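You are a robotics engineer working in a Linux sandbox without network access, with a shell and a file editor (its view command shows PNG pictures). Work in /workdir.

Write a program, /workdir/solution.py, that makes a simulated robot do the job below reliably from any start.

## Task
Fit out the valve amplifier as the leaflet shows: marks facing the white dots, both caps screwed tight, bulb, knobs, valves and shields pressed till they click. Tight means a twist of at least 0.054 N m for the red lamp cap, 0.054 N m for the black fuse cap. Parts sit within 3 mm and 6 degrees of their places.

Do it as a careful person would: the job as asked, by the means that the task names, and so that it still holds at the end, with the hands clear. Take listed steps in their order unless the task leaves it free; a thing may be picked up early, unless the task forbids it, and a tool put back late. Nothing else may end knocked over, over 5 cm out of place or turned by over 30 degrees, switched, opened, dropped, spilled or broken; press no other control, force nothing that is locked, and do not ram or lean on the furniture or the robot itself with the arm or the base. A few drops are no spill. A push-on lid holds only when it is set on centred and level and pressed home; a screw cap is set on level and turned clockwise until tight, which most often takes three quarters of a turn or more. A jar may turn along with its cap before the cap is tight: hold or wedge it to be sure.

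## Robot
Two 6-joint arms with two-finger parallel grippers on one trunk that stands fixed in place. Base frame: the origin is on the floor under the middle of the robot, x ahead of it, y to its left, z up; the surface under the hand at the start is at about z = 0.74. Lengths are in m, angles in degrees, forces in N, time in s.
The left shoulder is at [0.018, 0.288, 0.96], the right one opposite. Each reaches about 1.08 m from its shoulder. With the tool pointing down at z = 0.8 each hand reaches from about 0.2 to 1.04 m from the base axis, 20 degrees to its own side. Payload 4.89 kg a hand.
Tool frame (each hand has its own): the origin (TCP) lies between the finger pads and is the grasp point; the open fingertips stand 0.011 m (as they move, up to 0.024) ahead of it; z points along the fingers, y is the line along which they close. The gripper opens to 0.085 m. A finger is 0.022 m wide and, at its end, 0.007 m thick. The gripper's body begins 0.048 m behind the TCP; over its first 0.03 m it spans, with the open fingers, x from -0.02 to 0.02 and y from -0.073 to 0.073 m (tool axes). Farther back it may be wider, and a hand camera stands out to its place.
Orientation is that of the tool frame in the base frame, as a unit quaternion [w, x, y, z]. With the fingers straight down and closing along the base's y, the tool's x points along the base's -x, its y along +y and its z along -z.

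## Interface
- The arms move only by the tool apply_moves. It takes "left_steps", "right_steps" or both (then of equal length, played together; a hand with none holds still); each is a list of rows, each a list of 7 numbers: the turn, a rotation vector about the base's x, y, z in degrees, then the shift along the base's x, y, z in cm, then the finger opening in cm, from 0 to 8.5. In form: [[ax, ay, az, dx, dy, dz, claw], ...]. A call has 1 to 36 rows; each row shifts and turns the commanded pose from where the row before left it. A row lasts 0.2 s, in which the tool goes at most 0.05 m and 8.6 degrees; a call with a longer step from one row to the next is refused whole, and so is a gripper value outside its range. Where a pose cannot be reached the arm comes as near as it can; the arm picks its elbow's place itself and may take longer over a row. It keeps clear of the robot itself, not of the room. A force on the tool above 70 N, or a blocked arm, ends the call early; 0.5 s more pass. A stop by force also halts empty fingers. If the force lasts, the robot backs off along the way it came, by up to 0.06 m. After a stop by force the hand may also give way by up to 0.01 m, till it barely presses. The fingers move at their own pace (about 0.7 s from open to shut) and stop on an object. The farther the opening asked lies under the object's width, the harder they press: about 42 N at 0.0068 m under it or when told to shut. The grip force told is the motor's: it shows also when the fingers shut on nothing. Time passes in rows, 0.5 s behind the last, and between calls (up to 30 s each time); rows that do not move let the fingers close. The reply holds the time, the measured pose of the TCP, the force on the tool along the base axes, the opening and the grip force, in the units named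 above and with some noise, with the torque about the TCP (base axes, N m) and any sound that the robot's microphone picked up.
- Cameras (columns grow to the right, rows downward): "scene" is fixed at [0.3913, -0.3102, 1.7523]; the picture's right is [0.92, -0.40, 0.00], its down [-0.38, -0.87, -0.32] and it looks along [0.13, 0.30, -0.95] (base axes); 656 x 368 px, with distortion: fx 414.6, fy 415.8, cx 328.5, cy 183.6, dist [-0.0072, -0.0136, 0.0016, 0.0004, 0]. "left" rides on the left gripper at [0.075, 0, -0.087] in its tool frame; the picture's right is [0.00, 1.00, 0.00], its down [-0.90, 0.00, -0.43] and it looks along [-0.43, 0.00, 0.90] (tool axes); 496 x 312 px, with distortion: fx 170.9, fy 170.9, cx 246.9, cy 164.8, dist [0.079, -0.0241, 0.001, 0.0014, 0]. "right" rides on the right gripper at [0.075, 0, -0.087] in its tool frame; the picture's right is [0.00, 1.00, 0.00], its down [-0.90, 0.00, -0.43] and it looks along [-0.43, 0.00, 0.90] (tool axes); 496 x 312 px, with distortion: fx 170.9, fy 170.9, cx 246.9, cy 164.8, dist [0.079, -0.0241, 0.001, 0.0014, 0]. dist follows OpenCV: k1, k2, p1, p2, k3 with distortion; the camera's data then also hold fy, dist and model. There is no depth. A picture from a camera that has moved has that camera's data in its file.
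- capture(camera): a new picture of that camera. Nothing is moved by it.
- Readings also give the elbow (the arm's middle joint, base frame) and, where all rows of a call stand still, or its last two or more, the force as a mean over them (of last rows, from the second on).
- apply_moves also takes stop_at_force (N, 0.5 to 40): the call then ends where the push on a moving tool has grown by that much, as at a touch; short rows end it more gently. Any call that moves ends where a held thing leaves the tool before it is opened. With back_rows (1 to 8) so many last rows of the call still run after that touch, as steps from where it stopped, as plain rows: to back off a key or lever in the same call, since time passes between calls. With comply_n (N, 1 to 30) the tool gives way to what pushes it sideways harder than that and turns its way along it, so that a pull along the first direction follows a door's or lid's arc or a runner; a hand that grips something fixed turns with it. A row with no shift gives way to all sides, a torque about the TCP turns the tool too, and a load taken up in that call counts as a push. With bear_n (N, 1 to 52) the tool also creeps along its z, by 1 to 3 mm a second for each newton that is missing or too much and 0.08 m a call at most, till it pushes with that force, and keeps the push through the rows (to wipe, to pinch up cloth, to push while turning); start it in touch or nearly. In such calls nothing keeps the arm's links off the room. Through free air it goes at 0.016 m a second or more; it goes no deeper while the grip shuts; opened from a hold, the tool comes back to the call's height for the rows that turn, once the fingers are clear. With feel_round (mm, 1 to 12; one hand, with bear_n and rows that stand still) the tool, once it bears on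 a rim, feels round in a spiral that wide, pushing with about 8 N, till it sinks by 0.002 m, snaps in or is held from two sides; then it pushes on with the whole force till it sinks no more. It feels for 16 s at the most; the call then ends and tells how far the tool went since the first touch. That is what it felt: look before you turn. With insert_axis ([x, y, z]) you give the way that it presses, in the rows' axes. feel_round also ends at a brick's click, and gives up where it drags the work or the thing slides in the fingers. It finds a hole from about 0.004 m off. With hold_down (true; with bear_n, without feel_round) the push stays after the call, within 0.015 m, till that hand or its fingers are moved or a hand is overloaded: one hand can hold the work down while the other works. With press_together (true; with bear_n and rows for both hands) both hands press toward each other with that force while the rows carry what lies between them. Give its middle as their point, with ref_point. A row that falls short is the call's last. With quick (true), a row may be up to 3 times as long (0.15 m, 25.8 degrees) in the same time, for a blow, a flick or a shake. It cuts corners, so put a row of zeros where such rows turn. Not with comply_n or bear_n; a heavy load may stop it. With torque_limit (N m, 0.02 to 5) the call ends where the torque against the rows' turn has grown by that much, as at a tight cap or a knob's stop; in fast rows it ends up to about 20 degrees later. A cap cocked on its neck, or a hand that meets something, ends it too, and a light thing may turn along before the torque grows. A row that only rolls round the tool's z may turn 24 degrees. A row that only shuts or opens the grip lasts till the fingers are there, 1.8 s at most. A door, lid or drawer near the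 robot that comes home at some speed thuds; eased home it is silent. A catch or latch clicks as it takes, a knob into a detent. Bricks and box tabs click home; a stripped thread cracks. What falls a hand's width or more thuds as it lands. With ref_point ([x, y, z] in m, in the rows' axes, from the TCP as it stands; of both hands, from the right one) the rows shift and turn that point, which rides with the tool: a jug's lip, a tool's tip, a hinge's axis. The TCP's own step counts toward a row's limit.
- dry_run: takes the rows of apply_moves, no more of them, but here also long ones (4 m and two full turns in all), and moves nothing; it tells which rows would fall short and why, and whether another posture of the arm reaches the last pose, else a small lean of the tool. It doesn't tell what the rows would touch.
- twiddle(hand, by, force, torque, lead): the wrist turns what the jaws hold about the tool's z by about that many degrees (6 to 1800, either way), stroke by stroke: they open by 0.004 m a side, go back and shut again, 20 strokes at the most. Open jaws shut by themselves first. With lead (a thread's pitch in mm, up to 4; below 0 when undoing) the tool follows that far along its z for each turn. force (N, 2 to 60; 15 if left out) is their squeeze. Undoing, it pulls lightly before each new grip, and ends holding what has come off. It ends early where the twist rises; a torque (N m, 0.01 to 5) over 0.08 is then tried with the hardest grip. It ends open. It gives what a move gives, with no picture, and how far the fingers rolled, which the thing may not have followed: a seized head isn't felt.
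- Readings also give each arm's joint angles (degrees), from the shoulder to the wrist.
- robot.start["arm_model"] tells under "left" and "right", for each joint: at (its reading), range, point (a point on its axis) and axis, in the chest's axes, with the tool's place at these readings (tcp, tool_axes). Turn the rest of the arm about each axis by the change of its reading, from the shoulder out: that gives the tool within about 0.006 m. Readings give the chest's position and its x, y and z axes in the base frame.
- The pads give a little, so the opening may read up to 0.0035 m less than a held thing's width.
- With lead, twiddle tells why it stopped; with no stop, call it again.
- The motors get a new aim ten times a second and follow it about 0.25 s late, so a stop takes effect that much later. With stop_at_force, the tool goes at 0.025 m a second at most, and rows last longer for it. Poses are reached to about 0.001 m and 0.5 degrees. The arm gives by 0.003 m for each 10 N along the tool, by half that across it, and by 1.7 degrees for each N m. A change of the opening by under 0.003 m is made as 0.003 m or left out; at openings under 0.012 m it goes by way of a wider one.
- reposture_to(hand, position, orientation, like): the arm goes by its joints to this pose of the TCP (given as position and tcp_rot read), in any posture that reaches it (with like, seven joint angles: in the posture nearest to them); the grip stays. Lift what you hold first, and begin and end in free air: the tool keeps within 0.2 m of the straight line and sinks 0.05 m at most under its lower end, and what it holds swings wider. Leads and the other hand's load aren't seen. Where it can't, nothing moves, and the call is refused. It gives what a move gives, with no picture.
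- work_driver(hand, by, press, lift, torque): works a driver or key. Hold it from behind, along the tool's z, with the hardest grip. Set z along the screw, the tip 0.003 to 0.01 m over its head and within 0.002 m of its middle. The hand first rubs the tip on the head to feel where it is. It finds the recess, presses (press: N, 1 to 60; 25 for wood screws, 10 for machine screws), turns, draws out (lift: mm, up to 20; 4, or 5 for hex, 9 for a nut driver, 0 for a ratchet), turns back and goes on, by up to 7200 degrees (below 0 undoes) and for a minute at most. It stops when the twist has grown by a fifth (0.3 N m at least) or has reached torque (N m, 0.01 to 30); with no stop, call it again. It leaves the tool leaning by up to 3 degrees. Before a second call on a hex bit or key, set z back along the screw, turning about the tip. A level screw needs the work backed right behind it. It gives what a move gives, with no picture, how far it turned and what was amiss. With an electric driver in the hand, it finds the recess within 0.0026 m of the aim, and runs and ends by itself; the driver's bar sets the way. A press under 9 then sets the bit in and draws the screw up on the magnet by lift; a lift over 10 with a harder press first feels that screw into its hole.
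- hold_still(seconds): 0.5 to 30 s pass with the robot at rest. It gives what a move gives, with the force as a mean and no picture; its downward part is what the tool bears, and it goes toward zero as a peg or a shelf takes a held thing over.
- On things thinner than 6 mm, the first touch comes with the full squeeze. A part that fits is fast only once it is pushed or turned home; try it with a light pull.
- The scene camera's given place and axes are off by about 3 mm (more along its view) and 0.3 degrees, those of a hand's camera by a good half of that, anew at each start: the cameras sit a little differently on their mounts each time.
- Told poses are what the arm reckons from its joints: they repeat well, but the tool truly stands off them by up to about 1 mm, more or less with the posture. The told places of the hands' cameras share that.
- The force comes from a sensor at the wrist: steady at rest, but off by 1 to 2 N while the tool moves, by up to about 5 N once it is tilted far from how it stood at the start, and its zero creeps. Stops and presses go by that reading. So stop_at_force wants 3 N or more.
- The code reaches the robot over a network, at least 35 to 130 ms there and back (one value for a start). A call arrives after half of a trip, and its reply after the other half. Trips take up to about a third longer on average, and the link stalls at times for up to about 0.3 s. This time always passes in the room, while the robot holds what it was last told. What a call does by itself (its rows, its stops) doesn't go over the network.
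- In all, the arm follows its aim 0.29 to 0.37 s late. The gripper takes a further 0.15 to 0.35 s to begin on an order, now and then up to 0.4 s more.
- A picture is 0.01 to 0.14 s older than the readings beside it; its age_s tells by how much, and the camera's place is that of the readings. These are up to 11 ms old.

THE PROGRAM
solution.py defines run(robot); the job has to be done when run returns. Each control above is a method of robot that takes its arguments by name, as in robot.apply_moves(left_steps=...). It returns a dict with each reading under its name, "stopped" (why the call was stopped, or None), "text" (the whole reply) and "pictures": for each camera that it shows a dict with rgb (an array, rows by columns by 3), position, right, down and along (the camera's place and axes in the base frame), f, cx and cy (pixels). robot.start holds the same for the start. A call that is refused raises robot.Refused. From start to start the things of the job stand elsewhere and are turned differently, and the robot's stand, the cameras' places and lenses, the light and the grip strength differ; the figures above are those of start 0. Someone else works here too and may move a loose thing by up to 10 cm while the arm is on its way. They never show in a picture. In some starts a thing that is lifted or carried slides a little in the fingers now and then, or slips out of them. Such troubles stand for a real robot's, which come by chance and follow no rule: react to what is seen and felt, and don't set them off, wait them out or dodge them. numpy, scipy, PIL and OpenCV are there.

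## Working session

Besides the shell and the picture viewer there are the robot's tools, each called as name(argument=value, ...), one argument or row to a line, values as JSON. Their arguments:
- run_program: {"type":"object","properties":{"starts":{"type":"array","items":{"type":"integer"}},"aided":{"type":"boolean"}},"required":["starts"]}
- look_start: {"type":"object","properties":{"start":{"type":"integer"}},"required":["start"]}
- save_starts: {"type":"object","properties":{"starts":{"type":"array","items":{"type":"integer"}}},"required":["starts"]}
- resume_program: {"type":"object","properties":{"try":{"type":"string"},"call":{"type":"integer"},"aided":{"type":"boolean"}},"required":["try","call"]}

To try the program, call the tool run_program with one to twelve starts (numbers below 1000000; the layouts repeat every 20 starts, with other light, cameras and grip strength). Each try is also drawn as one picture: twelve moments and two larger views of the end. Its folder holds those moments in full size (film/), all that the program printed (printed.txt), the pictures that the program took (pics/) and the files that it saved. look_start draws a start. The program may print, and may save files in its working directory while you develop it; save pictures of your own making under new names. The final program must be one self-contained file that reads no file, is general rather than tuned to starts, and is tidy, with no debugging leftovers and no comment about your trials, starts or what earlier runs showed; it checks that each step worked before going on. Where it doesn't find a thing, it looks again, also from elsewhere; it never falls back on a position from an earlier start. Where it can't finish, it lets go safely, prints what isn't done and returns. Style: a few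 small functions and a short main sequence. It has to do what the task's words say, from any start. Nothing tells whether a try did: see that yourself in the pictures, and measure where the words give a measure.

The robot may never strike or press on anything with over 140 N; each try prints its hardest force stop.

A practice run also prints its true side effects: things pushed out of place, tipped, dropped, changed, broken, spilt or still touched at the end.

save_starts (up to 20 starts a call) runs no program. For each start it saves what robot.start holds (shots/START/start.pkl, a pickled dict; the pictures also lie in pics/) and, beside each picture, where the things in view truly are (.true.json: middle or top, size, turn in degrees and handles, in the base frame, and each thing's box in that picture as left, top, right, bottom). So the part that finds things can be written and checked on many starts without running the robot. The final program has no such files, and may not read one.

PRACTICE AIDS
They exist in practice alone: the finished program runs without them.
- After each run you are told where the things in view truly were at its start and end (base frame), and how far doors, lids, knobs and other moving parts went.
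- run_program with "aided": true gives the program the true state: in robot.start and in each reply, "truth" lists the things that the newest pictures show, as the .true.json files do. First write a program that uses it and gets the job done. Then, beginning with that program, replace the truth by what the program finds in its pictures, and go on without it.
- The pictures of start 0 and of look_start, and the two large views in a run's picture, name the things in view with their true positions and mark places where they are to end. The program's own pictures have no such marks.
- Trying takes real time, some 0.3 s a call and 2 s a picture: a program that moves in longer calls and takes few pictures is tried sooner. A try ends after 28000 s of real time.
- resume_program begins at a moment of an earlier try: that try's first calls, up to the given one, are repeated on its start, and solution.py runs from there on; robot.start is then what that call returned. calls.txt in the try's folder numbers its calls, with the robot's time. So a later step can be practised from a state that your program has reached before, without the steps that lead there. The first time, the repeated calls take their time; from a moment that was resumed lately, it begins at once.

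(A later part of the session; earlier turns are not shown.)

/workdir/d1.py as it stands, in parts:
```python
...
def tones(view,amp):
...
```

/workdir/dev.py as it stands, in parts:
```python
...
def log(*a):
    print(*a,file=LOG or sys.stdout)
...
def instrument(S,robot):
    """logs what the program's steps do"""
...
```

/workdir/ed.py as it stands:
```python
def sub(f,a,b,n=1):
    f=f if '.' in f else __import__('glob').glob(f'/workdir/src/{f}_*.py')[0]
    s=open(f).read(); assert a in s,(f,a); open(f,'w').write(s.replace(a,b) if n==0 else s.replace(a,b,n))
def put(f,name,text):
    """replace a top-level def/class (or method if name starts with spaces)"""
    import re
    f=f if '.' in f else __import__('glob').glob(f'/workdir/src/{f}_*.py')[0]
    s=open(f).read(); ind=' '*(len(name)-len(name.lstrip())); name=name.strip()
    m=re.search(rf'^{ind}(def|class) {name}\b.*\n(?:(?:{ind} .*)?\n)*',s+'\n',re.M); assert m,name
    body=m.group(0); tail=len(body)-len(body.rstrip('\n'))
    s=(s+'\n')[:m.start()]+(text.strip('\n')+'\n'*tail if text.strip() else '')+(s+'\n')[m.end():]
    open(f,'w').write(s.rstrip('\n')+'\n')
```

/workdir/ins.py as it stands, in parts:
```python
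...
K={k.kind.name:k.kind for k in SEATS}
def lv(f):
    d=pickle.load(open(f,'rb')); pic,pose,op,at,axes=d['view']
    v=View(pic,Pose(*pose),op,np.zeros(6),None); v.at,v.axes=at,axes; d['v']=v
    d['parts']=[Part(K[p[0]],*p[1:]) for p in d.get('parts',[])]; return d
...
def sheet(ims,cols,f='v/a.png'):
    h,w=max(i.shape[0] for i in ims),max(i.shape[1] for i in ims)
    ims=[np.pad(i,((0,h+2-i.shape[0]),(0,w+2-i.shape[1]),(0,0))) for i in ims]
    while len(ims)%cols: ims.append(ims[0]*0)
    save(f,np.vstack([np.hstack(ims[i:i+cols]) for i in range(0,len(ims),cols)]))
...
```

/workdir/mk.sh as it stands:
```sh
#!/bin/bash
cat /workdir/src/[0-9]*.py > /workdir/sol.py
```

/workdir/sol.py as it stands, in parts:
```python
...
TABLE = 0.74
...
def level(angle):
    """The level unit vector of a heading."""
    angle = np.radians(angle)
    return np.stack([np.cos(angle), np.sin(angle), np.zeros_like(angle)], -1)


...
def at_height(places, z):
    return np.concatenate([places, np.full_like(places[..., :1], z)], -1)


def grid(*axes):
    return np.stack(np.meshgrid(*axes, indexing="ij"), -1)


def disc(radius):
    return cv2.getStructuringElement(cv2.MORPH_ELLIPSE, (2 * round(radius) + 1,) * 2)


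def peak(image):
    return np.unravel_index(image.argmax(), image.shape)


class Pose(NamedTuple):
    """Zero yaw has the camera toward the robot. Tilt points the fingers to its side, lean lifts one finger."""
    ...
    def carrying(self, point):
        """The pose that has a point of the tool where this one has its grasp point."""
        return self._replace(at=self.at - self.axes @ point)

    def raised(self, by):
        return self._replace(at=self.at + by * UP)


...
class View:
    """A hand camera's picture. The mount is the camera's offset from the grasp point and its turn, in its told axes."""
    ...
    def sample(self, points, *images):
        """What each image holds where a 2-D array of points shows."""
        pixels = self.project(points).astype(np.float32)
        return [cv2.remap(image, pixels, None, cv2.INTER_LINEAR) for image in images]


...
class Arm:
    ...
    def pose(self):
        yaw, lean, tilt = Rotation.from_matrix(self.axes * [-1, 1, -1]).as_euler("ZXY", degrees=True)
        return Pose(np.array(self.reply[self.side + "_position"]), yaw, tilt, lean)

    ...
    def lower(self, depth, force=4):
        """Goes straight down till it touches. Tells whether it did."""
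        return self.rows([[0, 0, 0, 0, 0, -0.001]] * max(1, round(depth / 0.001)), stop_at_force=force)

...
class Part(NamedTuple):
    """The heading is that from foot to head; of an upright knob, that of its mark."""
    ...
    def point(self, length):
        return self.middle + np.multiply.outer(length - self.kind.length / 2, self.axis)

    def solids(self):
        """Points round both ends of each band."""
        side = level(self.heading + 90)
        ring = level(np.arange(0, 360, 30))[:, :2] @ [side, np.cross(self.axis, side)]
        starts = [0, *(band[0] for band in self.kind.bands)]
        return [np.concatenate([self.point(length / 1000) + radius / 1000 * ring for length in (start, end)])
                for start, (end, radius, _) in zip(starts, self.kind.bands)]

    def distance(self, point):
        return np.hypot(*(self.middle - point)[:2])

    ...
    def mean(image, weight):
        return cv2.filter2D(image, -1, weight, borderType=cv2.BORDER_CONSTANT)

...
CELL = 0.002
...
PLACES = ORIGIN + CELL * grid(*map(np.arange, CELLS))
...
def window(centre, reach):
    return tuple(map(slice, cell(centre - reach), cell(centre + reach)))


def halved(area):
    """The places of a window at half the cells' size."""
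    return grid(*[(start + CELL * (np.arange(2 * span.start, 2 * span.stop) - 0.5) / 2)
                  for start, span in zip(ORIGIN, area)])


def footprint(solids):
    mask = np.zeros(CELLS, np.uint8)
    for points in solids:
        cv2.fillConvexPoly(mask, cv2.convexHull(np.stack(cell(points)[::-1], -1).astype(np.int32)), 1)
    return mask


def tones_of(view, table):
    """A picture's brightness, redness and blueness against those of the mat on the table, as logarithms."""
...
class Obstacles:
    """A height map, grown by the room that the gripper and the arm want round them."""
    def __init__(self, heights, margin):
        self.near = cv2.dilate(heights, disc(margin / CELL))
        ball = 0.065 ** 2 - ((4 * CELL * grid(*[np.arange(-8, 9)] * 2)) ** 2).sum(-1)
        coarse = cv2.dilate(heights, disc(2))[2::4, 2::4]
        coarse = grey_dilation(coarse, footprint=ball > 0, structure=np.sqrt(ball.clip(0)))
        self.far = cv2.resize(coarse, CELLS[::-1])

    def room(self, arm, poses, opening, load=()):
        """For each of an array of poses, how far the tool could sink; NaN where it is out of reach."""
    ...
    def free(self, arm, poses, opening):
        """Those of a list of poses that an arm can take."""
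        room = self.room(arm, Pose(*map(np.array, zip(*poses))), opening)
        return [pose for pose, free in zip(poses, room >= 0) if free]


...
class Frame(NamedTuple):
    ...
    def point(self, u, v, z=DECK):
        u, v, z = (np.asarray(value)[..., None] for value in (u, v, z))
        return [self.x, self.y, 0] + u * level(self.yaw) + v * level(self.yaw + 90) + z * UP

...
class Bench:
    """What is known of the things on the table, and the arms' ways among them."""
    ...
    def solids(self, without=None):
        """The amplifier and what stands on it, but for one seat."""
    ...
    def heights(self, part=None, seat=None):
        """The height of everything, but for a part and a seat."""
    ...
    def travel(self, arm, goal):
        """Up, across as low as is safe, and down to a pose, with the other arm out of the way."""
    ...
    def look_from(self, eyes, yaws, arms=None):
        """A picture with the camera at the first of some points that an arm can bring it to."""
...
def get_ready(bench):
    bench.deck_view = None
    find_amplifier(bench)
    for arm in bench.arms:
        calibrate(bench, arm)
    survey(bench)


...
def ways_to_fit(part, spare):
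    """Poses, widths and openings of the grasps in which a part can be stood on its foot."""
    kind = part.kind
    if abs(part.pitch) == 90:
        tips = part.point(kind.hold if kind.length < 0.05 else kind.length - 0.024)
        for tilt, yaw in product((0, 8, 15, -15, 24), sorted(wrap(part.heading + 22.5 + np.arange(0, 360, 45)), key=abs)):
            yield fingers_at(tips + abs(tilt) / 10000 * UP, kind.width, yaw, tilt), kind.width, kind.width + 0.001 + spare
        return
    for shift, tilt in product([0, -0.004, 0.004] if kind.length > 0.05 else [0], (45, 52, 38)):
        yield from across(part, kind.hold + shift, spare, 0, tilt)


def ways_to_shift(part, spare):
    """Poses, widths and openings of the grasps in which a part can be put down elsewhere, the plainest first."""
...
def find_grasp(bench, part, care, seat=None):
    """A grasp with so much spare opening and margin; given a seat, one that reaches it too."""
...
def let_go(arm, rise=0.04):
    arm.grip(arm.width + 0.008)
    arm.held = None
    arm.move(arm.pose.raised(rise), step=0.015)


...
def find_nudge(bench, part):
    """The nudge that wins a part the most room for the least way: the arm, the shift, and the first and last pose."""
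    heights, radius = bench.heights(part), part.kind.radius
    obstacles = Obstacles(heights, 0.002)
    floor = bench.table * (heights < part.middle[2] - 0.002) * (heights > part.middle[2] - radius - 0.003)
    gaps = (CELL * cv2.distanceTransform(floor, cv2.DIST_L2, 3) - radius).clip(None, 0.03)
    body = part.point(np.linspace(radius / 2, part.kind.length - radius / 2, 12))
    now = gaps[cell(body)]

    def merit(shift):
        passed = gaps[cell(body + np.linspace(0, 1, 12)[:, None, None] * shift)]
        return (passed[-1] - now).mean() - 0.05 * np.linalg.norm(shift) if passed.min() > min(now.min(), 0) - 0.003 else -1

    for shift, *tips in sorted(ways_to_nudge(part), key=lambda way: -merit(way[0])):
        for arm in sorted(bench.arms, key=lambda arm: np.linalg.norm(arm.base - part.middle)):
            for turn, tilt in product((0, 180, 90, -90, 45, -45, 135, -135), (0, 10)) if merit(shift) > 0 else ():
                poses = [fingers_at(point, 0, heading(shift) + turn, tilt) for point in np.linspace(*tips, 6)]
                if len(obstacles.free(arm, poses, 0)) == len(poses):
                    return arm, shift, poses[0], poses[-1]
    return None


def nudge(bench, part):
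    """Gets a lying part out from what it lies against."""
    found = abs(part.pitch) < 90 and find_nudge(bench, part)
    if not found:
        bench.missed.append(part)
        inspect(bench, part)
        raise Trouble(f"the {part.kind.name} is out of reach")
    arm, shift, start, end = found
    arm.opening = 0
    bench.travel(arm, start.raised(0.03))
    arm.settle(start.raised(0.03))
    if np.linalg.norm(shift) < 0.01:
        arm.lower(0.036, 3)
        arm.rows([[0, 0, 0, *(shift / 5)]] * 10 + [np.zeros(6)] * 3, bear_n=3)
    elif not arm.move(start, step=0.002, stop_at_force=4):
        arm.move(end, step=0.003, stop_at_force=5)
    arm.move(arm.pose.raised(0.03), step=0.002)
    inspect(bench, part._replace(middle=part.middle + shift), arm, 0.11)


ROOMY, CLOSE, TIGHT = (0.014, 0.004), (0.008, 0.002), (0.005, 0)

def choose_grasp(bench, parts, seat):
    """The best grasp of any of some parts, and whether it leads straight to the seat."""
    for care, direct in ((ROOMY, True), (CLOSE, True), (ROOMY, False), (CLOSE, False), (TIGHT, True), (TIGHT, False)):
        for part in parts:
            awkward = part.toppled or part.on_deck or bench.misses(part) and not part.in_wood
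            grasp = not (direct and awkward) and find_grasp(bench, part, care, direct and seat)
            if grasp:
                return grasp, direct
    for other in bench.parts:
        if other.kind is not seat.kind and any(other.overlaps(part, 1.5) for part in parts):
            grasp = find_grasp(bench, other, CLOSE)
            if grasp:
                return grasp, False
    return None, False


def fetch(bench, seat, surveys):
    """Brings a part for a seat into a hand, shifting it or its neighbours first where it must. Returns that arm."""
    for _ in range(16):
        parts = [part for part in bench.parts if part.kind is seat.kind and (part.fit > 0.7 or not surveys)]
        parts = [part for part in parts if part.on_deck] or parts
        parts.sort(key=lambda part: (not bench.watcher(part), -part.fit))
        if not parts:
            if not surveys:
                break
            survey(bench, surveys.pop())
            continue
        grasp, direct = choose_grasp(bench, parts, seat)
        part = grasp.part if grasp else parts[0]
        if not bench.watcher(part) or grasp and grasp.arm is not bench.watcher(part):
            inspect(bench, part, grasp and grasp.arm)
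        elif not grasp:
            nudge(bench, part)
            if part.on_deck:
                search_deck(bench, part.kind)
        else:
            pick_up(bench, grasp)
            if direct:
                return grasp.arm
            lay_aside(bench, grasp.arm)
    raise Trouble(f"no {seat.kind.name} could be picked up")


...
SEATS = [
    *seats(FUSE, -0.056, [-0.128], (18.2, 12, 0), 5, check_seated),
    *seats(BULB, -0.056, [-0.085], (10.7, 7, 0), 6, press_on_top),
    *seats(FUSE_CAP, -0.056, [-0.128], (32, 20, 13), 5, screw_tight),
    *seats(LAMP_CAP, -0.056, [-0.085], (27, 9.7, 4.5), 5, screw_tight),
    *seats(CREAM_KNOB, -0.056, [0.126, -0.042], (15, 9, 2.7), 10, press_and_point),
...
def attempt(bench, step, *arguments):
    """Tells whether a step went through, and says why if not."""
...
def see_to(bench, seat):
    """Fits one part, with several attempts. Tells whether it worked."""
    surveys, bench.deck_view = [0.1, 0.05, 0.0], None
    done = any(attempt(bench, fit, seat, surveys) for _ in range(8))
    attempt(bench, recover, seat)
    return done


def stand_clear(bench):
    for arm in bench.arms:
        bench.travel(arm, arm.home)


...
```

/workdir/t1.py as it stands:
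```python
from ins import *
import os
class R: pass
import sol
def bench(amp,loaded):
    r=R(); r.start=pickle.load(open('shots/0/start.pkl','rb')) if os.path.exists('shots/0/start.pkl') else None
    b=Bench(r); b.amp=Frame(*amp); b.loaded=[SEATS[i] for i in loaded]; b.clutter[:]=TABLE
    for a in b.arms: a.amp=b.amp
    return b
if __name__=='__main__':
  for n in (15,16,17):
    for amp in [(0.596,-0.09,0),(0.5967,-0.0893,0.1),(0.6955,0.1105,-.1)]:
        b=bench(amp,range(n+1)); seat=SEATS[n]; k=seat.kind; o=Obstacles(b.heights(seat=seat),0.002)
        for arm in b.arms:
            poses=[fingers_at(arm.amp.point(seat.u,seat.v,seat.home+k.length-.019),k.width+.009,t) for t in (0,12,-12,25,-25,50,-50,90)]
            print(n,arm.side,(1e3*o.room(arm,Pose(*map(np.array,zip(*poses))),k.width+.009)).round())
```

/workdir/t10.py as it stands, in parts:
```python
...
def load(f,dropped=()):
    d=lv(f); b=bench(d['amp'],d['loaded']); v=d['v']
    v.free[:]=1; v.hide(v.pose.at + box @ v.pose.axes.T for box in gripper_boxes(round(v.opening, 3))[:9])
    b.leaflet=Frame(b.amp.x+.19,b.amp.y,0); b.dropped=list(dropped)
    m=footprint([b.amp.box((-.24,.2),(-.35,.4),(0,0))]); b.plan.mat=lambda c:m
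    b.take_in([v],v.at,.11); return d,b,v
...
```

```bash
cd /workdir && for s in 202 222 242 262; do echo == $s; grep -v '^  #' runs/032_start$s/log.txt | grep -E "0\.5[34]. 0\.12|SAYS|SURVEY|ROLL" | cut -c1-200; done; ls runs/031_start202/ ; ls runs/031_start202/pics | wc -l; ls runs/031_start202/pics | head -6; head -3 runs/031_start202/calls.txt; cat runs/031_start202/pics/$(ls runs/031_start202/pics | grep json | sed -n 5p) | tr -d ' \n' | cut -c1-700
```

```text
== 202
SURVEY 18 weak: ['small valve [0.54  0.129] h179 fit0.70']
INSPECT 8 small valve [0.54  0.129] h179 fit0.70 -> small valve [0.539 0.125] h-175 fit0.75 err[0.2 0.9] yaw-174.0
PICK left small valve [0.539 0.125] h-175 fit0.75 yaw-270 tilt7 open58.0
== 222
SURVEY 18 weak: ['small valve [0.54  0.129] h179 fit0.71']
INSPECT 8 small valve [0.54  0.129] h179 fit0.71 -> small valve [0.539 0.126] h-179 fit0.79 err[0.2 1.8] yaw-174.0
PICK left small valve [0.539 0.126] h-179 fit0.79 yaw-89 tilt0 open58.0
== 242
SURVEY 18 weak: []
INSPECT 8 small valve [0.539 0.129] h179 fit0.73 -> small valve [0.54  0.124] h-175 fit0.78 err[0.6 0.1] yaw-174.0
PICK left small valve [0.54  0.124] h-175 fit0.78 yaw-90 tilt0 open61.0
== 262
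SURVEY 18 weak: []
INSPECT 9 small valve [0.54  0.129] h179 fit0.72 -> small valve [0.539 0.125] h-177 fit0.81 err[0.4 1.3] yaw-174.0
PICK left small valve [0.539 0.125] h-177 fit0.81 yaw-267 tilt7 open58.0
calls.txt
film
film.png
pics
printed.txt
solution.py
340
000_left.json
000_left.png
000_right.json
000_right.png
000_scene.json
000_scene.png
1 3.5 s apply_moves
2 5.4 s apply_moves
3 5.5 s capture
{"position":[0.5178,-0.0427,1.0107],"right":[-0.0018,1.0,-0.0007],"down":[0.9022,0.002,0.4313],"along":[0.4313,0.0001,-0.9022],"f":170.9,"cx":246.9,"cy":164.8,"fy":170.9,"dist":[0.079,-0.0241,0.001,0.0014,0],"model":"radial","age_s":0.028}
```

```bash
cd /workdir && cat > solution.py <<'E'
import sys; sys.path.insert(0,'/workdir')
import dev, sol, pickle
def run(robot):
    spy=dev.instrument(sol,robot); b=sol.Bench(spy); sol.get_ready(b)
    cg=sol.choose_grasp; n=[0]
    def choose(b,parts,seat):
        r=cg(b,parts,seat)
        if seat.kind is sol.SMALL:
            n[0]+=1; dev.log('CHOOSE',n[0],r[0] is not None)
            pickle.dump(dict(clutter=b.clutter,table=b.table,amp=tuple(b.amp),parts=[(p.kind.name,*p[1:]) for p in b.parts],part=(parts[0].kind.name,*parts[0][1:]),loaded=[sol.SEATS.index(x) for x in b.loaded],tones=b.plan.tones[150:450,400:650]),open(f'choose_{n[0]}.pkl','wb'))
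        return r
    sol.choose_grasp=choose
    for s in sol.SEATS[:12]: sol.see_to(b,s)
    sol.stand_clear(b)
E
```

```text
(no output)
```

run_program(
  starts=[202,102],
  aided=true,
)

```text
start 202: the program ran to its end; ended at 1376 s after 576 calls; force stops 0; side effects: none; picture: runs/033_start202/film.png
truly, at the start (base frame, m): mains fuse middle [0.498, -0.223, 0.761], turned -95.0 degrees; small valve middle [0.587, 0.267, 0.75], turned -25.0 degrees; valve shield middle [0.625, -0.244, 0.755], turned -65.0 degrees; small valve middle [0.705, 0.194, 0.75], turned -82.0 degrees; valve shield middle [0.411, -0.229, 0.755], turned 8.0 degrees; small valve middle [0.539, 0.124, 0.75], turned -174.0 degrees; valve shield middle [0.701, -0.254, 0.755], turned -148.0 degrees; power valve middle [0.414, 0.232, 0.756], turned 114.0 degrees; power valve middle [0.381, 0.032, 0.756], turned 131.0 degrees; rectifier valve middle [0.386, -0.128, 0.756], turned -78.0 degrees; cream amplifier knob middle [0.455, -0.095, 0.749], turned 162.0 degrees; black amplifier knob middle [0.448, -0.151, 0.749], turned 153.0 degrees; black amplifier knob middle [0.544, -0.315, 0.749], turned -165.0 degrees; black amplifier knob middle [0.463, -0.005, 0.749], turned 141.0 degrees; cream amplifier knob middle [0.731, -0.156, 0.749], turned 35.0 degrees; pilot bulb middle [0.398, -0.348, 0.745], turned -69.0 degrees
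truly, at the end (base frame, m): small valve middle [0.596, 0.038, 0.818], turned 169.0 degrees; valve shield middle [0.625, -0.244, 0.755], turned -65.0 degrees; small valve middle [0.596, 0.084, 0.818], turned -169.0 degrees; valve shield middle [0.411, -0.229, 0.755], turned 8.0 degrees; small valve middle [0.539, 0.124, 0.75], turned -174.0 degrees; valve shield middle [0.701, -0.254, 0.755], turned -148.0 degrees; power valve middle [0.414, 0.232, 0.756], turned 114.0 degrees; power valve middle [0.381, 0.032, 0.756], turned 131.0 degrees; rectifier valve middle [0.386, -0.128, 0.756], turned -78.0 degrees; cream amplifier knob middle [0.54, -0.082, 0.802], turned -89.0 degrees; black amplifier knob middle [0.54, -0.04, 0.802], turned -90.0 degrees; black amplifier knob middle [0.54, 0.044, 0.802], turned -90.0 degrees; black amplifier knob middle [0.54, 0.002, 0.802], turned -90.0 degrees; cream amplifier knob middle [0.54, 0.086, 0.802], turned -90.0 degrees; red lamp cap middle [0.54, -0.125, 0.81], turned 91.0 degrees; black fuse cap middle [0.54, -0.168, 0.815], turned 94.0 degrees
Trouble: the small valve is out of reach
Trouble: no small valve could be picked up

start 102: the program ran to its end; ended at 1136 s after 432 calls; force stops 0; side effects: none; picture: runs/033_start102/film.png
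truly, at the start (base frame, m): mains fuse middle [0.498, -0.223, 0.761], turned -95.0 degrees; small valve middle [0.587, 0.267, 0.75], turned -25.0 degrees; valve shield middle [0.625, -0.244, 0.755], turned -65.0 degrees; small valve middle [0.705, 0.194, 0.75], turned -82.0 degrees; valve shield middle [0.411, -0.229, 0.755], turned 8.0 degrees; small valve middle [0.539, 0.124, 0.75], turned -174.0 degrees; valve shield middle [0.701, -0.254, 0.755], turned -148.0 degrees; power valve middle [0.414, 0.232, 0.756], turned 114.0 degrees; power valve middle [0.381, 0.032, 0.756], turned 131.0 degrees; rectifier valve middle [0.386, -0.128, 0.756], turned -78.0 degrees; cream amplifier knob middle [0.455, -0.095, 0.749], turned 162.0 degrees; black amplifier knob middle [0.448, -0.151, 0.749], turned 153.0 degrees; black amplifier knob middle [0.544, -0.315, 0.749], turned -165.0 degrees; black amplifier knob middle [0.463, -0.005, 0.749], turned 141.0 degrees; cream amplifier knob middle [0.731, -0.156, 0.749], turned 35.0 degrees; pilot bulb middle [0.398, -0.348, 0.745], turned -69.0 degrees
truly, at the end (base frame, m): small valve middle [0.596, 0.038, 0.818], turned -146.0 degrees; valve shield middle [0.625, -0.244, 0.755], turned -65.0 degrees; small valve middle [0.596, 0.084, 0.818], turned -176.0 degrees; valve shield middle [0.411, -0.229, 0.755], turned 8.0 degrees; small valve middle [0.596, -0.008, 0.818], turned 146.0 degrees; valve shield middle [0.701, -0.254, 0.755], turned -148.0 degrees; power valve middle [0.414, 0.232, 0.756], turned 114.0 degrees; power valve middle [0.381, 0.032, 0.756], turned 131.0 degrees; rectifier valve middle [0.386, -0.128, 0.756], turned -78.0 degrees; cream amplifier knob middle [0.54, -0.082, 0.802], turned -89.0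 degrees; black amplifier knob middle [0.54, -0.04, 0.802], turned -89.0 degrees; black amplifier knob middle [0.54, 0.044, 0.802], turned -90.0 degrees; black amplifier knob middle [0.54, 0.002, 0.802], turned -89.0 degrees; cream amplifier knob middle [0.54, 0.086, 0.802], turned -91.0 degrees; red lamp cap middle [0.54, -0.125, 0.81], turned 93.0 degrees; black fuse cap middle [0.54, -0.168, 0.815], turned 106.0 degrees
```

```bash
cd /workdir && for s in 202 102; do echo == $s; grep -v '^  #' runs/033_start$s/log.txt | grep -E "0\.5[34]. +0\.12|SAYS|SURVEY|ROLL|CHOOSE" | cut -c1-200; done
```

```text
== 202
INSPECT 1 small valve [0.539 0.13 ] h359 fit0.70 -> small valve [0.539 0.126] h-179 fit0.68 err[0.1 2.2] yaw-174.0
SURVEY 18 weak: ['small valve [0.539 0.126] h1 fit0.68']
CHOOSE 1 True
CHOOSE 2 True
CHOOSE 3 True
CHOOSE 4 True
CHOOSE 5 True
CHOOSE 6 True
SURVEY 7 weak: []
CHOOSE 7 False
INSPECT 32 small valve [0.54  0.127] h183 fit0.73 -> small valve [0.539 0.125] h-177 fit0.77 err[0.2 1.1] yaw-174.0
CHOOSE 8 False
ROLL small valve [0.539 0.125] h-177 fit0.77 None
INSPECT 33 small valve [0.539 0.125] h-177 fit0.77 -> small valve [0.53  0.124] h177 fit0.67 err[-9.2  0.1] yaw-174.0
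SAYS Trouble: the small valve is out of reach call 469
INSPECT 38 small valve [0.541 0.125] h185 fit0.64 -> 
SURVEY 6 weak: []
SURVEY 6 weak: []
SAYS Trouble: no small valve could be picked up call 547
SAYS Trouble: no small valve could be picked up call 552
SAYS Trouble: no small valve could be picked up call 556
SAYS Trouble: no small valve could be picked up call 560
SAYS Trouble: no small valve could be picked up call 564
SAYS Trouble: no small valve could be picked up call 568
SAYS Trouble: no small valve could be picked up call 572
== 102
SURVEY 18 weak: []
CHOOSE 1 True
CHOOSE 2 True
CHOOSE 3 True
CHOOSE 4 True
CHOOSE 5 True
CHOOSE 6 False
INSPECT 30 small valve [0.539 0.129] h179 fit0.74 -> small valve [0.539 0.125] h-175 fit0.78 err[-0.3  1.2] yaw-174.0
CHOOSE 7 True
PICK left small valve [0.539 0.125] h-175 fit0.78 yaw-90 tilt0 open61.0
CHOOSE 8 True
CHOOSE 9 True
```

```bash
cd /workdir && cat > t17.py <<'E'
from t1 import *
def loadc(f):
    d=pickle.load(open(f,'rb')); b=bench(d['amp'],d['loaded']); b.clutter,b.table=d['clutter'],d['table']
    b.parts=[Part(K[p[0]],*p[1:]) for p in d['parts']]; p=Part(K[d['part'][0]],*d['part'][1:])
    return b,[q for q in b.parts if q.distance(p.middle)<.001][0],d
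if __name__=='__main__':
    ims=[]
    for f in ('runs/033_start202/choose_8.pkl','runs/033_start102/choose_7.pkl'):
        b,p,d=loadc(f); H=b.heights(p); area=window(p.middle+[.02,0,0],.13)
        im=np.dstack([((H-TABLE)/.08*255).clip(0,255)]*3); im[...,0]=np.maximum(im[...,0],footprint(p.solids())*200); im[...,2]=np.maximum(im[...,2],b.table*60)
        ims.append(cv2.resize(im[area][::-1,::-1],None,fx=4,fy=4,interpolation=cv2.INTER_NEAREST))
        for care in (CLOSE,TIGHT):
            o=Obstacles(H,care[1]); W=list(ways_to_shift(p,care[0]))
            for arm in b.arms[:1]:
                r=np.array([o.room(arm,Pose(*[np.array([x]) for x in w[0]]),w[2])[0] for w in W]); i=np.nanargmax(r)
                print(care,arm.side,len(W),(r>=0).sum(),r[i].round(4),W[i][0],W[i][1:])
    v=lv('runs/033_start202/insp_032.pkl')['v']; 
    pl=grid(np.linspace(.69,.43,520),np.linspace(.255,-.005,520)); ims.append(v.sample(at_height(pl,TABLE+.012),v.rgb)[0])
    sheet(ims,3)
E
python t17.py
```

```text
(0.008, 0.002) left 594 0 -0.0161 Pose(at=array([0.53891636, 0.13053349, 0.76285247]), yaw=np.int64(-87), tilt=7, lean=0.0) (0.053, 0.061)
(0.005, 0) left 594 0 -0.0098 Pose(at=array([0.53927293, 0.13203154, 0.76379397]), yaw=np.int64(-272), tilt=14, lean=0.0) (0.053, 0.057999999999999996)
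(0.008, 0.002) left 594 2 0.0027 Pose(at=array([0.53835551, 0.12918069, 0.76160606]), yaw=np.int64(-90), tilt=0, lean=0.0) (0.053, 0.061)
(0.005, 0) left 594 9 0.0021 Pose(at=array([0.53852982, 0.13217336, 0.76379397]), yaw=np.int64(-270), tilt=14, lean=0.0) (0.053, 0.057999999999999996)
```

View /workdir/v/a.png

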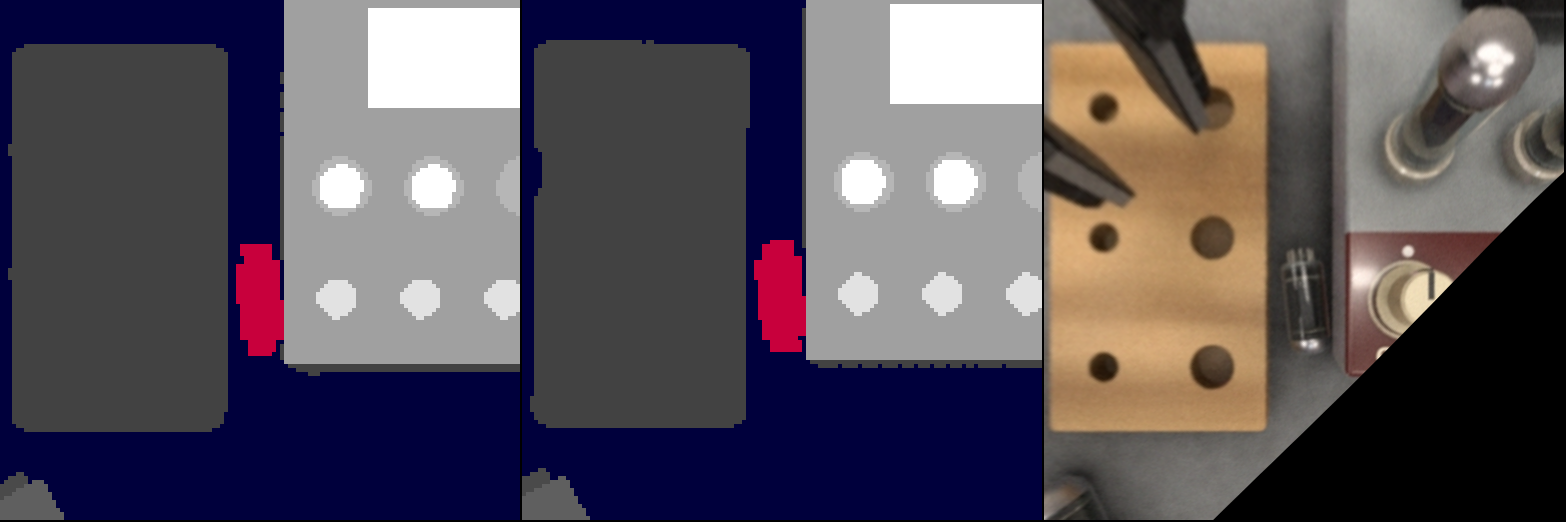

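```bash
cd /workdir && python - <<'E'
from ed import *
sub('3','''        self.near = cv2.dilate(heights, disc(margin / CELL))''','''        self.near = (cv2.dilate if margin > 0 else cv2.erode)(heights, disc(abs(margin) / CELL))''')
sub('5','''    heights, radius = bench.heights(part), part.kind.radius
    obstacles''','''    if abs(part.pitch) == 90:
        return None
    heights, radius = bench.heights(part), part.kind.radius
    obstacles''')
sub('5','''    found = abs(part.pitch) < 90 and find_nudge(bench, part)''','''    found = find_nudge(bench, part)''')
sub('5','''ROOMY, CLOSE, TIGHT = (0.014, 0.004), (0.008, 0.002), (0.005, 0)''','''ROOMY, CLOSE, TIGHT, BRUSHING = (0.014, 0.004), (0.008, 0.002), (0.005, 0), (0.005, -0.002)''')
sub('5','''                return grasp, False
    return None, False''','''                return grasp, False
    return None if find_nudge(bench, parts[0]) else find_grasp(bench, parts[0], BRUSHING), False''')
sub('5','''            if not surveys:
                break
            survey''','''            if not surveys:
                break
            bench.missed = bench.missed if surveys[1:] else []
            survey''')
E
./mk.sh; cat > t18.py <<'E'
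from t17 import *
import time
for f in ('runs/033_start202/choose_7.pkl','runs/033_start202/choose_8.pkl','runs/033_start102/choose_6.pkl','runs/033_start102/choose_7.pkl'):
    b,p,d=loadc(f); t=time.time(); g,direct=choose_grasp(b,[p],SEATS[11]); print(round(time.time()-t,1),p.middle.round(4),p.heading,g and (g.arm.side,g.pose,g.opening))
E
python t18.py
```

```text
2.0 [0.54   0.1266 0.7504] 183 ('left', Pose(at=array([0.53999864, 0.12660526, 0.76160606]), yaw=np.int64(273), tilt=0, lean=0.0), 0.057999999999999996)
2.0 [0.5392 0.1251 0.7504] -177 ('left', Pose(at=array([0.53909895, 0.12704952, 0.76160606]), yaw=np.int64(-87), tilt=0, lean=0.0), 0.057999999999999996)
2.3 [0.5393 0.1293 0.7504] 179 None
0.8 [0.5387 0.1252 0.7504] -175 ('left', Pose(at=array([0.53835551, 0.12918069, 0.76160606]), yaw=np.int64(-90), tilt=0, lean=0.0), 0.061)
```

```bash
cd /workdir && cat > solution.py <<'E'
import sys; sys.path.insert(0,'/workdir')
import dev, sol, numpy as np, pickle
from sol import *
def stand(b,arm):
    g=arm.held; H=b.heights()
    cl=CELL*cv2.distanceTransform(b.table*(H<TABLE+.001),cv2.DIST_L2,3)
    merit=cl.clip(0,.05)-.05*np.linalg.norm(PLACES-b.amp.point(-.15,0)[:2],axis=-1); o=Obstacles(H,.004); tilt=g.pose.tilt+g.part.pitch-90
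    for _ in range(30):
        place=PLACES[peak(merit)]; merit[np.linalg.norm(PLACES-place,axis=-1)<.02]=-1
        for home in o.free(arm,[Pose(at_height(place,TABLE),y,tilt).carrying(g.foot) for y in (0,30,-30,60,-60,90,-90)],.045):
            b.travel(arm,home.raised(.02)); arm.lower(.03,3); let_go(arm,.06); return place
def run(robot):
    spy=dev.instrument(sol,robot); S=sol; b=Bench(spy); S.get_ready(b); fake=[]
    hs=b.heights
    b.heights=lambda *a,**k:np.maximum(hs(*a,**k),footprint(s for p in fake for s in p.solids())*np.float32(TABLE+.095))
    for n in (9,12,12,12,15,16):
        try:
            arm=S.fetch(b,SEATS[n],[]); k=SEATS[n].kind; before=b.plan.tones.astype(np.float16); place=stand(b,arm)
            fake.append(Part(k,at_height(place,TABLE+k.length/2),0,90)); V=[]
            for dx,dy,h in ((0,0,.25),(.03,.01,.25),(-.02,.07,.25),(0,0,.21)):
                v=b.look_from(np.array([place[0]+dx,place[1]+dy,TABLE+h]),[0,45,-45,90,-90],[arm])
                if v: V.append((v.picture,tuple(v.pose),v.opening,v.at,v.axes))
            t=[t for t in spy.truth if np.hypot(*(np.array(t['centre'])[:2]-place))<.03]; print(k.name,[(x['name'],x['tilt']) for x in t])
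            pickle.dump(dict(views=V,truth=t,kind=k.name,before=before,table=b.table,place=place),open(f'up_{spy.n:03d}.pkl','wb'))
        except Trouble as e: print(e); S.attempt(b,S.recover,SEATS[n])
E
```

```text
(no output)
```

run_program(
  starts=[4,13,7],
  aided=true,
)

```text
start 4: the program ran to its end; ended at 563 s after 245 calls; force stops 0; side effects: none; picture: runs/034_start4/film.png
truly, at the start (base frame, m): mains fuse middle [0.841, -0.315, 0.761], turned -65.0 degrees; small valve middle [0.756, 0.329, 0.75], turned 173.0 degrees; valve shield middle [0.555, -0.06, 0.755], turned -101.0 degrees; small valve middle [0.721, 0.349, 0.75], turned -116.0 degrees; valve shield middle [0.61, -0.239, 0.755], turned 155.0 degrees; small valve middle [0.79, 0.266, 0.75], turned 108.0 degrees; valve shield middle [0.83, -0.054, 0.755], turned -86.0 degrees; power valve middle [0.472, 0.015, 0.755], turned -59.0 degrees; power valve middle [0.525, 0.267, 0.756], turned -107.0 degrees; rectifier valve middle [0.504, 0.17, 0.756], turned -84.0 degrees; cream amplifier knob middle [0.508, -0.275, 0.749], turned 157.0 degrees; black amplifier knob middle [0.556, 0.028, 0.749], turned -29.0 degrees; black amplifier knob middle [0.849, 0.061, 0.749], turned -177.0 degrees; black amplifier knob middle [0.491, -0.18, 0.749], turned 137.0 degrees; cream amplifier knob middle [0.768, -0.261, 0.749], turned -123.0 degrees; pilot bulb middle [0.605, -0.335, 0.745], turned -38.0 degrees
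truly, at the end (base frame, m): 
small valve [('small valve', 0)]
shield []
shield []
shield []
rectifier []
power valve []

start 13: the program ran to its end; ended at 547 s after 238 calls; force stops 0; side effects: none; picture: runs/034_start13/film.png
truly, at the start (base frame, m): small valve middle [0.606, 0.382, 0.75], turned -152.0 degrees; valve shield middle [0.736, -0.192, 0.755], turned -119.0 degrees; small valve middle [0.66, 0.407, 0.75], turned 15.0 degrees; valve shield middle [0.926, -0.24, 0.755], turned 152.0 degrees; small valve middle [0.539, 0.196, 0.75], turned 4.0 degrees; valve shield middle [0.657, -0.23, 0.755], turned 98.0 degrees; power valve middle [0.76, 0.27, 0.756], turned 138.0 degrees; power valve middle [0.516, 0.291, 0.756], turned 156.0 degrees; rectifier valve middle [0.474, -0.022, 0.756], turned 17.0 degrees; cream amplifier knob middle [0.488, 0.04, 0.749], turned 25.0 degrees; black amplifier knob middle [0.822, 0.187, 0.749], turned 11.0 degrees; black amplifier knob middle [0.561, -0.046, 0.749], turned -168.0 degrees; black amplifier knob middle [0.561, -0.185, 0.749], turned -149.0 degrees; cream amplifier knob middle [0.837, 0.061, 0.749], turned -17.0 degrees; pilot bulb middle [0.836, -0.054, 0.745], turned -168.0 degrees; red lamp cap middle [0.548, -0.131, 0.75], turned -62.0 degrees
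truly, at the end (base frame, m): 
small valve [('small valve', 0)]
shield []
shield []
shield []
rectifier []
power valve []

start 7: the program ran to its end; ended at 604 s after 272 calls; force stops 0; side effects: none; picture: runs/034_start7/film.png
truly, at the start (base frame, m): small valve middle [0.704, 0.364, 0.75], turned 81.0 degrees; valve shield middle [0.419, -0.148, 0.755], turned 96.0 degrees; small valve middle [0.725, 0.312, 0.75], turned -9.0 degrees; valve shield middle [0.44, -0.032, 0.755], turned -26.0 degrees; small valve middle [0.74, 0.161, 0.75], turned -54.0 degrees; valve shield middle [0.863, -0.185, 0.755], turned 136.0 degrees; power valve middle [0.695, 0.42, 0.756], turned 156.0 degrees; power valve middle [0.442, 0.269, 0.756], turned -100.0 degrees; rectifier valve middle [0.408, 0.367, 0.756], turned -128.0 degrees; cream amplifier knob middle [0.747, -0.061, 0.749], turned -176.0 degrees; black amplifier knob middle [0.386, 0.074, 0.749], turned -28.0 degrees; black amplifier knob middle [0.403, 0.204, 0.749], turned -70.0 degrees; black amplifier knob middle [0.45, 0.139, 0.749], turned 18.0 degrees; cream amplifier knob middle [0.369, 0.274, 0.749], turned -88.0 degrees; pilot bulb middle [0.559, -0.09, 0.745], turned -99.0 degrees; red lamp cap middle [0.458, 0.071, 0.75], turned -46.0 degrees
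truly, at the end (base frame, m): 
small valve [('small valve', 0)]
shield [('valve shield', 0)]
shield [('valve shield', 0)]
shield []
rectifier []
power valve []
```

```bash
cd /workdir; cat > t19.py <<'E'
from t1 import *
def loadu(f):
    d=pickle.load(open(f,'rb')); V=[]
    for pic,pose,op,at,axes in d['views']:
        v=View(pic,Pose(*pose),op,np.zeros(6),None); v.at,v.axes=at,axes; V.append(v)
    d['V']=V; d['k']=K[d['kind']]; return d
if __name__=='__main__':
    ims=[]
    for f in sorted(glob.glob('runs/034_start*/up_*.pkl')):
        d=loadu(f); k=d['k']; pl=d['place']+grid(*[np.linspace(.04,-.04,86)]*2)
        ims.append(np.vstack([v.sample(at_height(pl,TABLE+k.length-.005),v.rgb)[0] for v in d['V']]))
    sheet(ims,18)
E
python t19.py
```

```text
(no output)
```

View /workdir/v/a.png

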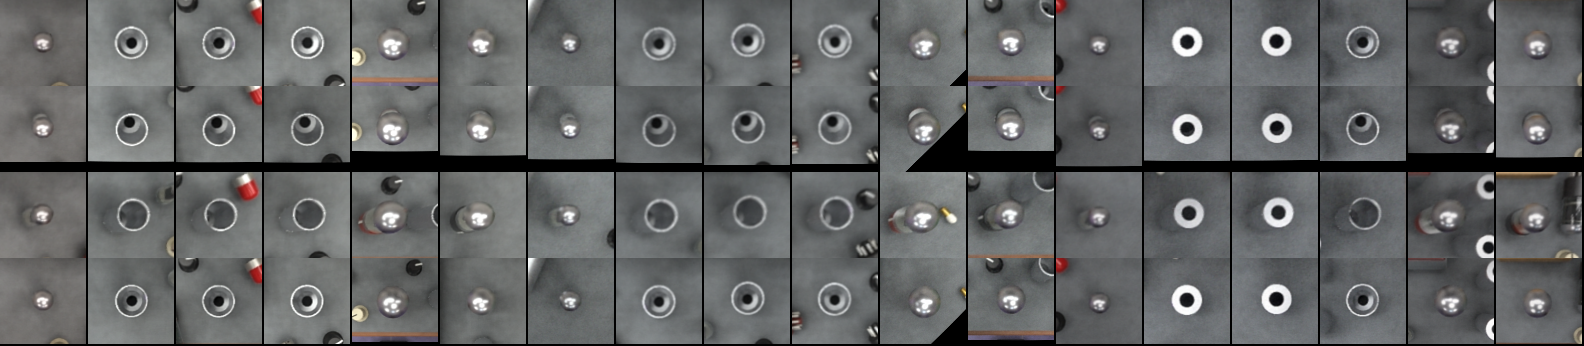

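```bash
cd /workdir && cat > t20.py <<'E'
from t19 import *
P={}
for i,f in enumerate(sorted(glob.glob('runs/034_start*/up_*.pkl'))):
    d=loadu(f); k=d['k']; name=k.name if k is not SHIELD else ('washer' if i in(13,14) else 'ring')
    rho=np.arange(0,1.45,.1); top=TABLE+k.length-(0 if k is SHIELD else k.width/4)
    for v in d['V']:
        pts=at_height(d['place'],top)+rho[:,None,None]*k.width/2*level(np.arange(0,360,10.))
        P.setdefault(name,[]).append(v.sample(pts,tones_of(v,d['table'])[...,0])[0].mean(1))
np.set_printoptions(linewidth=200,suppress=True)
for n,p in P.items(): print(n,len(p),'\n',np.mean(p,0).round(2),'\n',np.std(p,0).round(2))
E
python t20.py
```

```text
small valve 12 
 [ 0.74  0.73  0.66  0.54  0.41  0.3   0.16 -0.   -0.13 -0.17 -0.15 -0.11 -0.08 -0.07 -0.06] 
 [0.06 0.04 0.07 0.06 0.05 0.04 0.03 0.04 0.04 0.03 0.05 0.04 0.02 0.02 0.02]
ring 28 
 [-0.69 -0.7  -0.75 -0.57 -0.18 -0.1  -0.11 -0.15 -0.14  0.1   0.4   0.1  -0.04 -0.06 -0.05] 
 [0.68 0.67 0.6  0.33 0.19 0.26 0.25 0.19 0.15 0.08 0.14 0.08 0.07 0.02 0.02]
rectifier 12 
 [ 0.78  0.77  0.64  0.51  0.39  0.3   0.27  0.15 -0.02 -0.13 -0.12 -0.05 -0.05 -0.04 -0.04] 
 [0.11 0.11 0.16 0.13 0.08 0.05 0.06 0.03 0.03 0.03 0.06 0.04 0.03 0.03 0.03]
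power valve 12 
 [ 0.75  0.72  0.62  0.53  0.41  0.31  0.2   0.09 -0.03 -0.09 -0.11 -0.09 -0.06 -0.05 -0.04] 
 [0.06 0.04 0.06 0.08 0.07 0.06 0.08 0.09 0.06 0.04 0.04 0.03 0.03 0.03 0.03]
washer 8 
 [-1.21 -1.2  -1.14 -0.98 -0.47  0.22  0.66  0.76  0.73  0.55  0.24 -0.01 -0.08 -0.08 -0.07] 
 [0.24 0.22 0.2  0.17 0.17 0.15 0.1  0.03 0.05 0.11 0.03 0.06 0.02 0.02 0.03]
```

```bash
cd /workdir && cat > t21.py <<'E'
from t19 import *
RHO=(0,0.3,0.6,0.85,1.0,1.2)
DOME=(0.78,0.53,0.2,-0.1,-0.13,-0.06); WASHER=(-1.2,-1.0,0.7,0.7,0.25,-0.07); RING=(-0.3,-0.3,-0.12,-0.1,0.4,-0.05)
def fits(views,table,k,centre,reach,profile):
    places=halved(window(centre,reach+.02)); top=TABLE+k.length-(0 if k is SHIELD else k.width/4)
    rho=np.linalg.norm(grid(*[np.arange(-20,21)]*2),axis=-1)/(500*k.width)
    w=np.float32(rho<1.2); T=np.float32(np.interp(rho,RHO,profile))*w; F=[]
    for v in views:
        I,=v.sample(at_height(places,top),tones_of(v,table)[...,0]*v.free)
        F.append(2*cv2.filter2D(I,-1,T)/(cv2.filter2D(I*I,-1,w)+(T*T).sum()))
    return places,np.min(F,0)*(np.linalg.norm(places-centre,axis=-1)<reach)
D=[loadu(f) for f in sorted(glob.glob('runs/034_start*/up_*.pkl'))]
for i,d in enumerate(D):
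    k=d['k']; o=f'{k.name:12s}'
    others=[e['place'] for e in D[i//6*6:i+1]]
    for prof in ([WASHER,RING] if k is SHIELD else [DOME]):
        for vs in ([1,2],[3]):
            pl,F=fits([d['V'][j] for j in vs],d['table'],k,d['place'],.1,prof)
            near=np.linalg.norm(pl-d['place'],axis=-1)<.008; far=np.all([np.linalg.norm(pl-p,axis=-1)>.025 for p in others],0)
            b=peak(F*near); o+=f' | {F[b]:.2f} err{1e3*np.linalg.norm(pl[b]-d["place"]):.1f} false {(F*far).max():.2f}'
    print(o)
E
python t21.py
```

```text
small valve  | 0.84 err0.7 false 0.47 | 0.87 err0.7 false 0.75
shield       | 0.04 err5.7 false 0.18 | 0.49 err1.6 false 0.24 | 0.37 err0.7 false 0.22 | 0.44 err0.7 false 0.38
shield       | 0.04 err4.7 false 0.12 | 0.54 err1.6 false 0.28 | 0.39 err0.7 false 0.24 | 0.45 err0.7 false 0.37
shield       | 0.01 err5.7 false 0.29 | 0.57 err2.1 false 0.41 | 0.40 err0.7 false 0.27 | 0.46 err0.7 false 0.39
rectifier    | 0.82 err2.5 false 0.26 | 0.81 err3.8 false 0.65
power valve  | 0.84 err2.9 false 0.31 | 0.83 err2.9 false 0.55
small valve  | 0.82 err1.6 false 0.42 | 0.81 err1.6 false 0.50
shield       | 0.17 err4.5 false 0.15 | 0.62 err2.1 false 0.25 | 0.42 err0.7 false 0.22 | 0.50 err0.7 false 0.38
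shield       | 0.13 err7.5 false 0.31 | 0.64 err3.8 false 0.34 | 0.43 err2.5 false 0.31 | 0.48 err2.5 false 0.41
shield       | 0.24 err6.5 false 0.42 | 0.64 err3.5 false 0.71 | 0.41 err1.6 false 0.29 | 0.46 err1.6 false 0.38
rectifier    | 0.76 err2.9 false 0.28 | 0.83 err2.1 false 0.41
power valve  | 0.82 err1.6 false 0.33 | 0.81 err1.6 false 0.43
small valve  | 0.83 err1.6 false 0.35 | 0.84 err1.6 false 0.77
shield       | 0.94 err0.7 false 0.16 | 0.92 err0.7 false 0.41 | 0.09 err3.5 false 0.30 | 0.12 err2.5 false 0.40
shield       | 0.93 err2.1 false 0.14 | 0.90 err2.1 false 0.25 | 0.09 err5.1 false 0.32 | 0.13 err0.7 false 0.33
shield       | 0.08 err6.7 false 0.14 | 0.58 err2.9 false 0.33 | 0.42 err0.7 false 0.28 | 0.45 err0.7 false 0.46
rectifier    | 0.77 err0.7 false 0.26 | 0.79 err0.7 false 0.48
power valve  | 0.80 err2.9 false 0.40 | 0.79 err3.5 false 0.69
```

```bash
cd /workdir && python - <<'E'
s=open('t21.py').read()
s=s.replace("RHO=(0,0.3,0.6,0.85,1.0,1.2)","RHO=(0,0.3,0.6,0.85,1.0,1.13)").replace("RING=(-0.3,-0.3,-0.12,-0.1,0.4,-0.05)","RING=(np.nan,np.nan,-0.1,-0.15,0.5,-0.05)")
s=s.replace("w=np.float32(rho<1.2); T=np.float32(np.interp(rho,RHO,profile))*w;","T=np.interp(rho,RHO,profile); w=np.float32((rho<1.25)&np.isfinite(T)); T=np.float32(np.nan_to_num(T))*w;")
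s=s.replace("        F.append(2*cv2.filter2D(I,-1,T)/(cv2.filter2D(I*I,-1,w)+(T*T).sum()))","        m=cv2.filter2D(I,-1,w/w.sum()); t=T.sum()/w.sum(); n=w.sum()*MEAN; F.append(2*(cv2.filter2D(I,-1,T)-n*m*t)/(cv2.filter2D(I*I,-1,w)+(T*T).sum()-n*(m*m+t*t)))")
s=s.replace("D=[","MEAN=float(sys.argv[1]); D=[")
open('t21.py','w').write(s)
E
python t21.py 0 | grep shield; python t21.py .8
```

```text
shield       | 0.05 err5.7 false 0.16 | 0.49 err1.6 false 0.22 | 0.54 err0.7 false 0.17 | 0.75 err0.7 false 0.23
shield       | 0.05 err4.7 false 0.12 | 0.54 err1.6 false 0.27 | 0.53 err0.7 false 0.18 | 0.78 err0.7 false 0.21
shield       | 0.02 err5.7 false 0.29 | 0.56 err2.1 false 0.39 | 0.59 err0.7 false 0.17 | 0.73 err0.7 false 0.22
shield       | 0.17 err4.5 false 0.16 | 0.61 err1.6 false 0.25 | 0.59 err0.7 false 0.19 | 0.71 err0.7 false 0.22
shield       | 0.14 err7.5 false 0.31 | 0.63 err3.8 false 0.30 | 0.64 err2.5 false 0.21 | 0.74 err2.5 false 0.25
shield       | 0.24 err7.5 false 0.36 | 0.62 err3.5 false 0.63 | 0.63 err1.6 false 0.22 | 0.73 err1.6 false 0.27
shield       | 0.94 err0.7 false 0.17 | 0.93 err0.7 false 0.41 | 0.15 err5.7 false 0.18 | 0.15 err7.6 false 0.23
shield       | 0.94 err2.1 false 0.13 | 0.91 err2.1 false 0.24 | 0.14 err6.4 false 0.21 | 0.14 err4.3 false 0.22
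shield       | 0.10 err6.7 false 0.14 | 0.57 err2.9 false 0.33 | 0.58 err0.7 false 0.19 | 0.75 err0.7 false 0.23
small valve  | 0.85 err0.7 false 0.49 | 0.88 err0.7 false 0.75
shield       | 0.17 err5.7 false 0.19 | 0.57 err1.6 false 0.29 | 0.57 err0.7 false 0.17 | 0.74 err0.7 false 0.20
shield       | 0.20 err5.7 false 0.17 | 0.59 err1.6 false 0.36 | 0.54 err0.7 false 0.18 | 0.77 err0.7 false 0.30
shield       | 0.18 err6.7 false 0.25 | 0.58 err2.1 false 0.41 | 0.58 err0.7 false 0.17 | 0.72 err0.7 false 0.32
rectifier    | 0.81 err2.5 false 0.28 | 0.80 err3.8 false 0.63
power valve  | 0.84 err3.8 false 0.37 | 0.83 err2.9 false 0.55
small valve  | 0.82 err1.6 false 0.45 | 0.81 err1.6 false 0.55
shield       | 0.24 err4.5 false 0.23 | 0.63 err1.6 false 0.40 | 0.60 err0.7 false 0.29 | 0.72 err0.7 false 0.29
shield       | 0.27 err7.5 false 0.28 | 0.64 err3.8 false 0.36 | 0.64 err2.5 false 0.17 | 0.76 err2.5 false 0.24
shield       | 0.27 err7.5 false 0.26 | 0.61 err3.5 false 0.58 | 0.62 err1.6 false 0.18 | 0.78 err1.6 false 0.32
rectifier    | 0.74 err2.9 false 0.25 | 0.82 err2.1 false 0.42
power valve  | 0.81 err1.6 false 0.37 | 0.80 err1.6 false 0.46
small valve  | 0.83 err1.6 false 0.33 | 0.85 err1.6 false 0.75
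shield       | 0.94 err0.7 false 0.17 | 0.92 err0.7 false 0.41 | 0.11 err5.7 false 0.14 | 0.12 err7.6 false 0.20
shield       | 0.93 err2.1 false 0.10 | 0.91 err2.1 false 0.31 | 0.10 err6.4 false 0.16 | 0.11 err4.7 false 0.23
shield       | 0.25 err6.5 false 0.15 | 0.60 err2.9 false 0.33 | 0.60 err1.6 false 0.17 | 0.75 err0.7 false 0.21
rectifier    | 0.78 err0.7 false 0.29 | 0.79 err0.7 false 0.51
power valve  | 0.80 err2.9 false 0.34 | 0.80 err3.5 false 0.69
```

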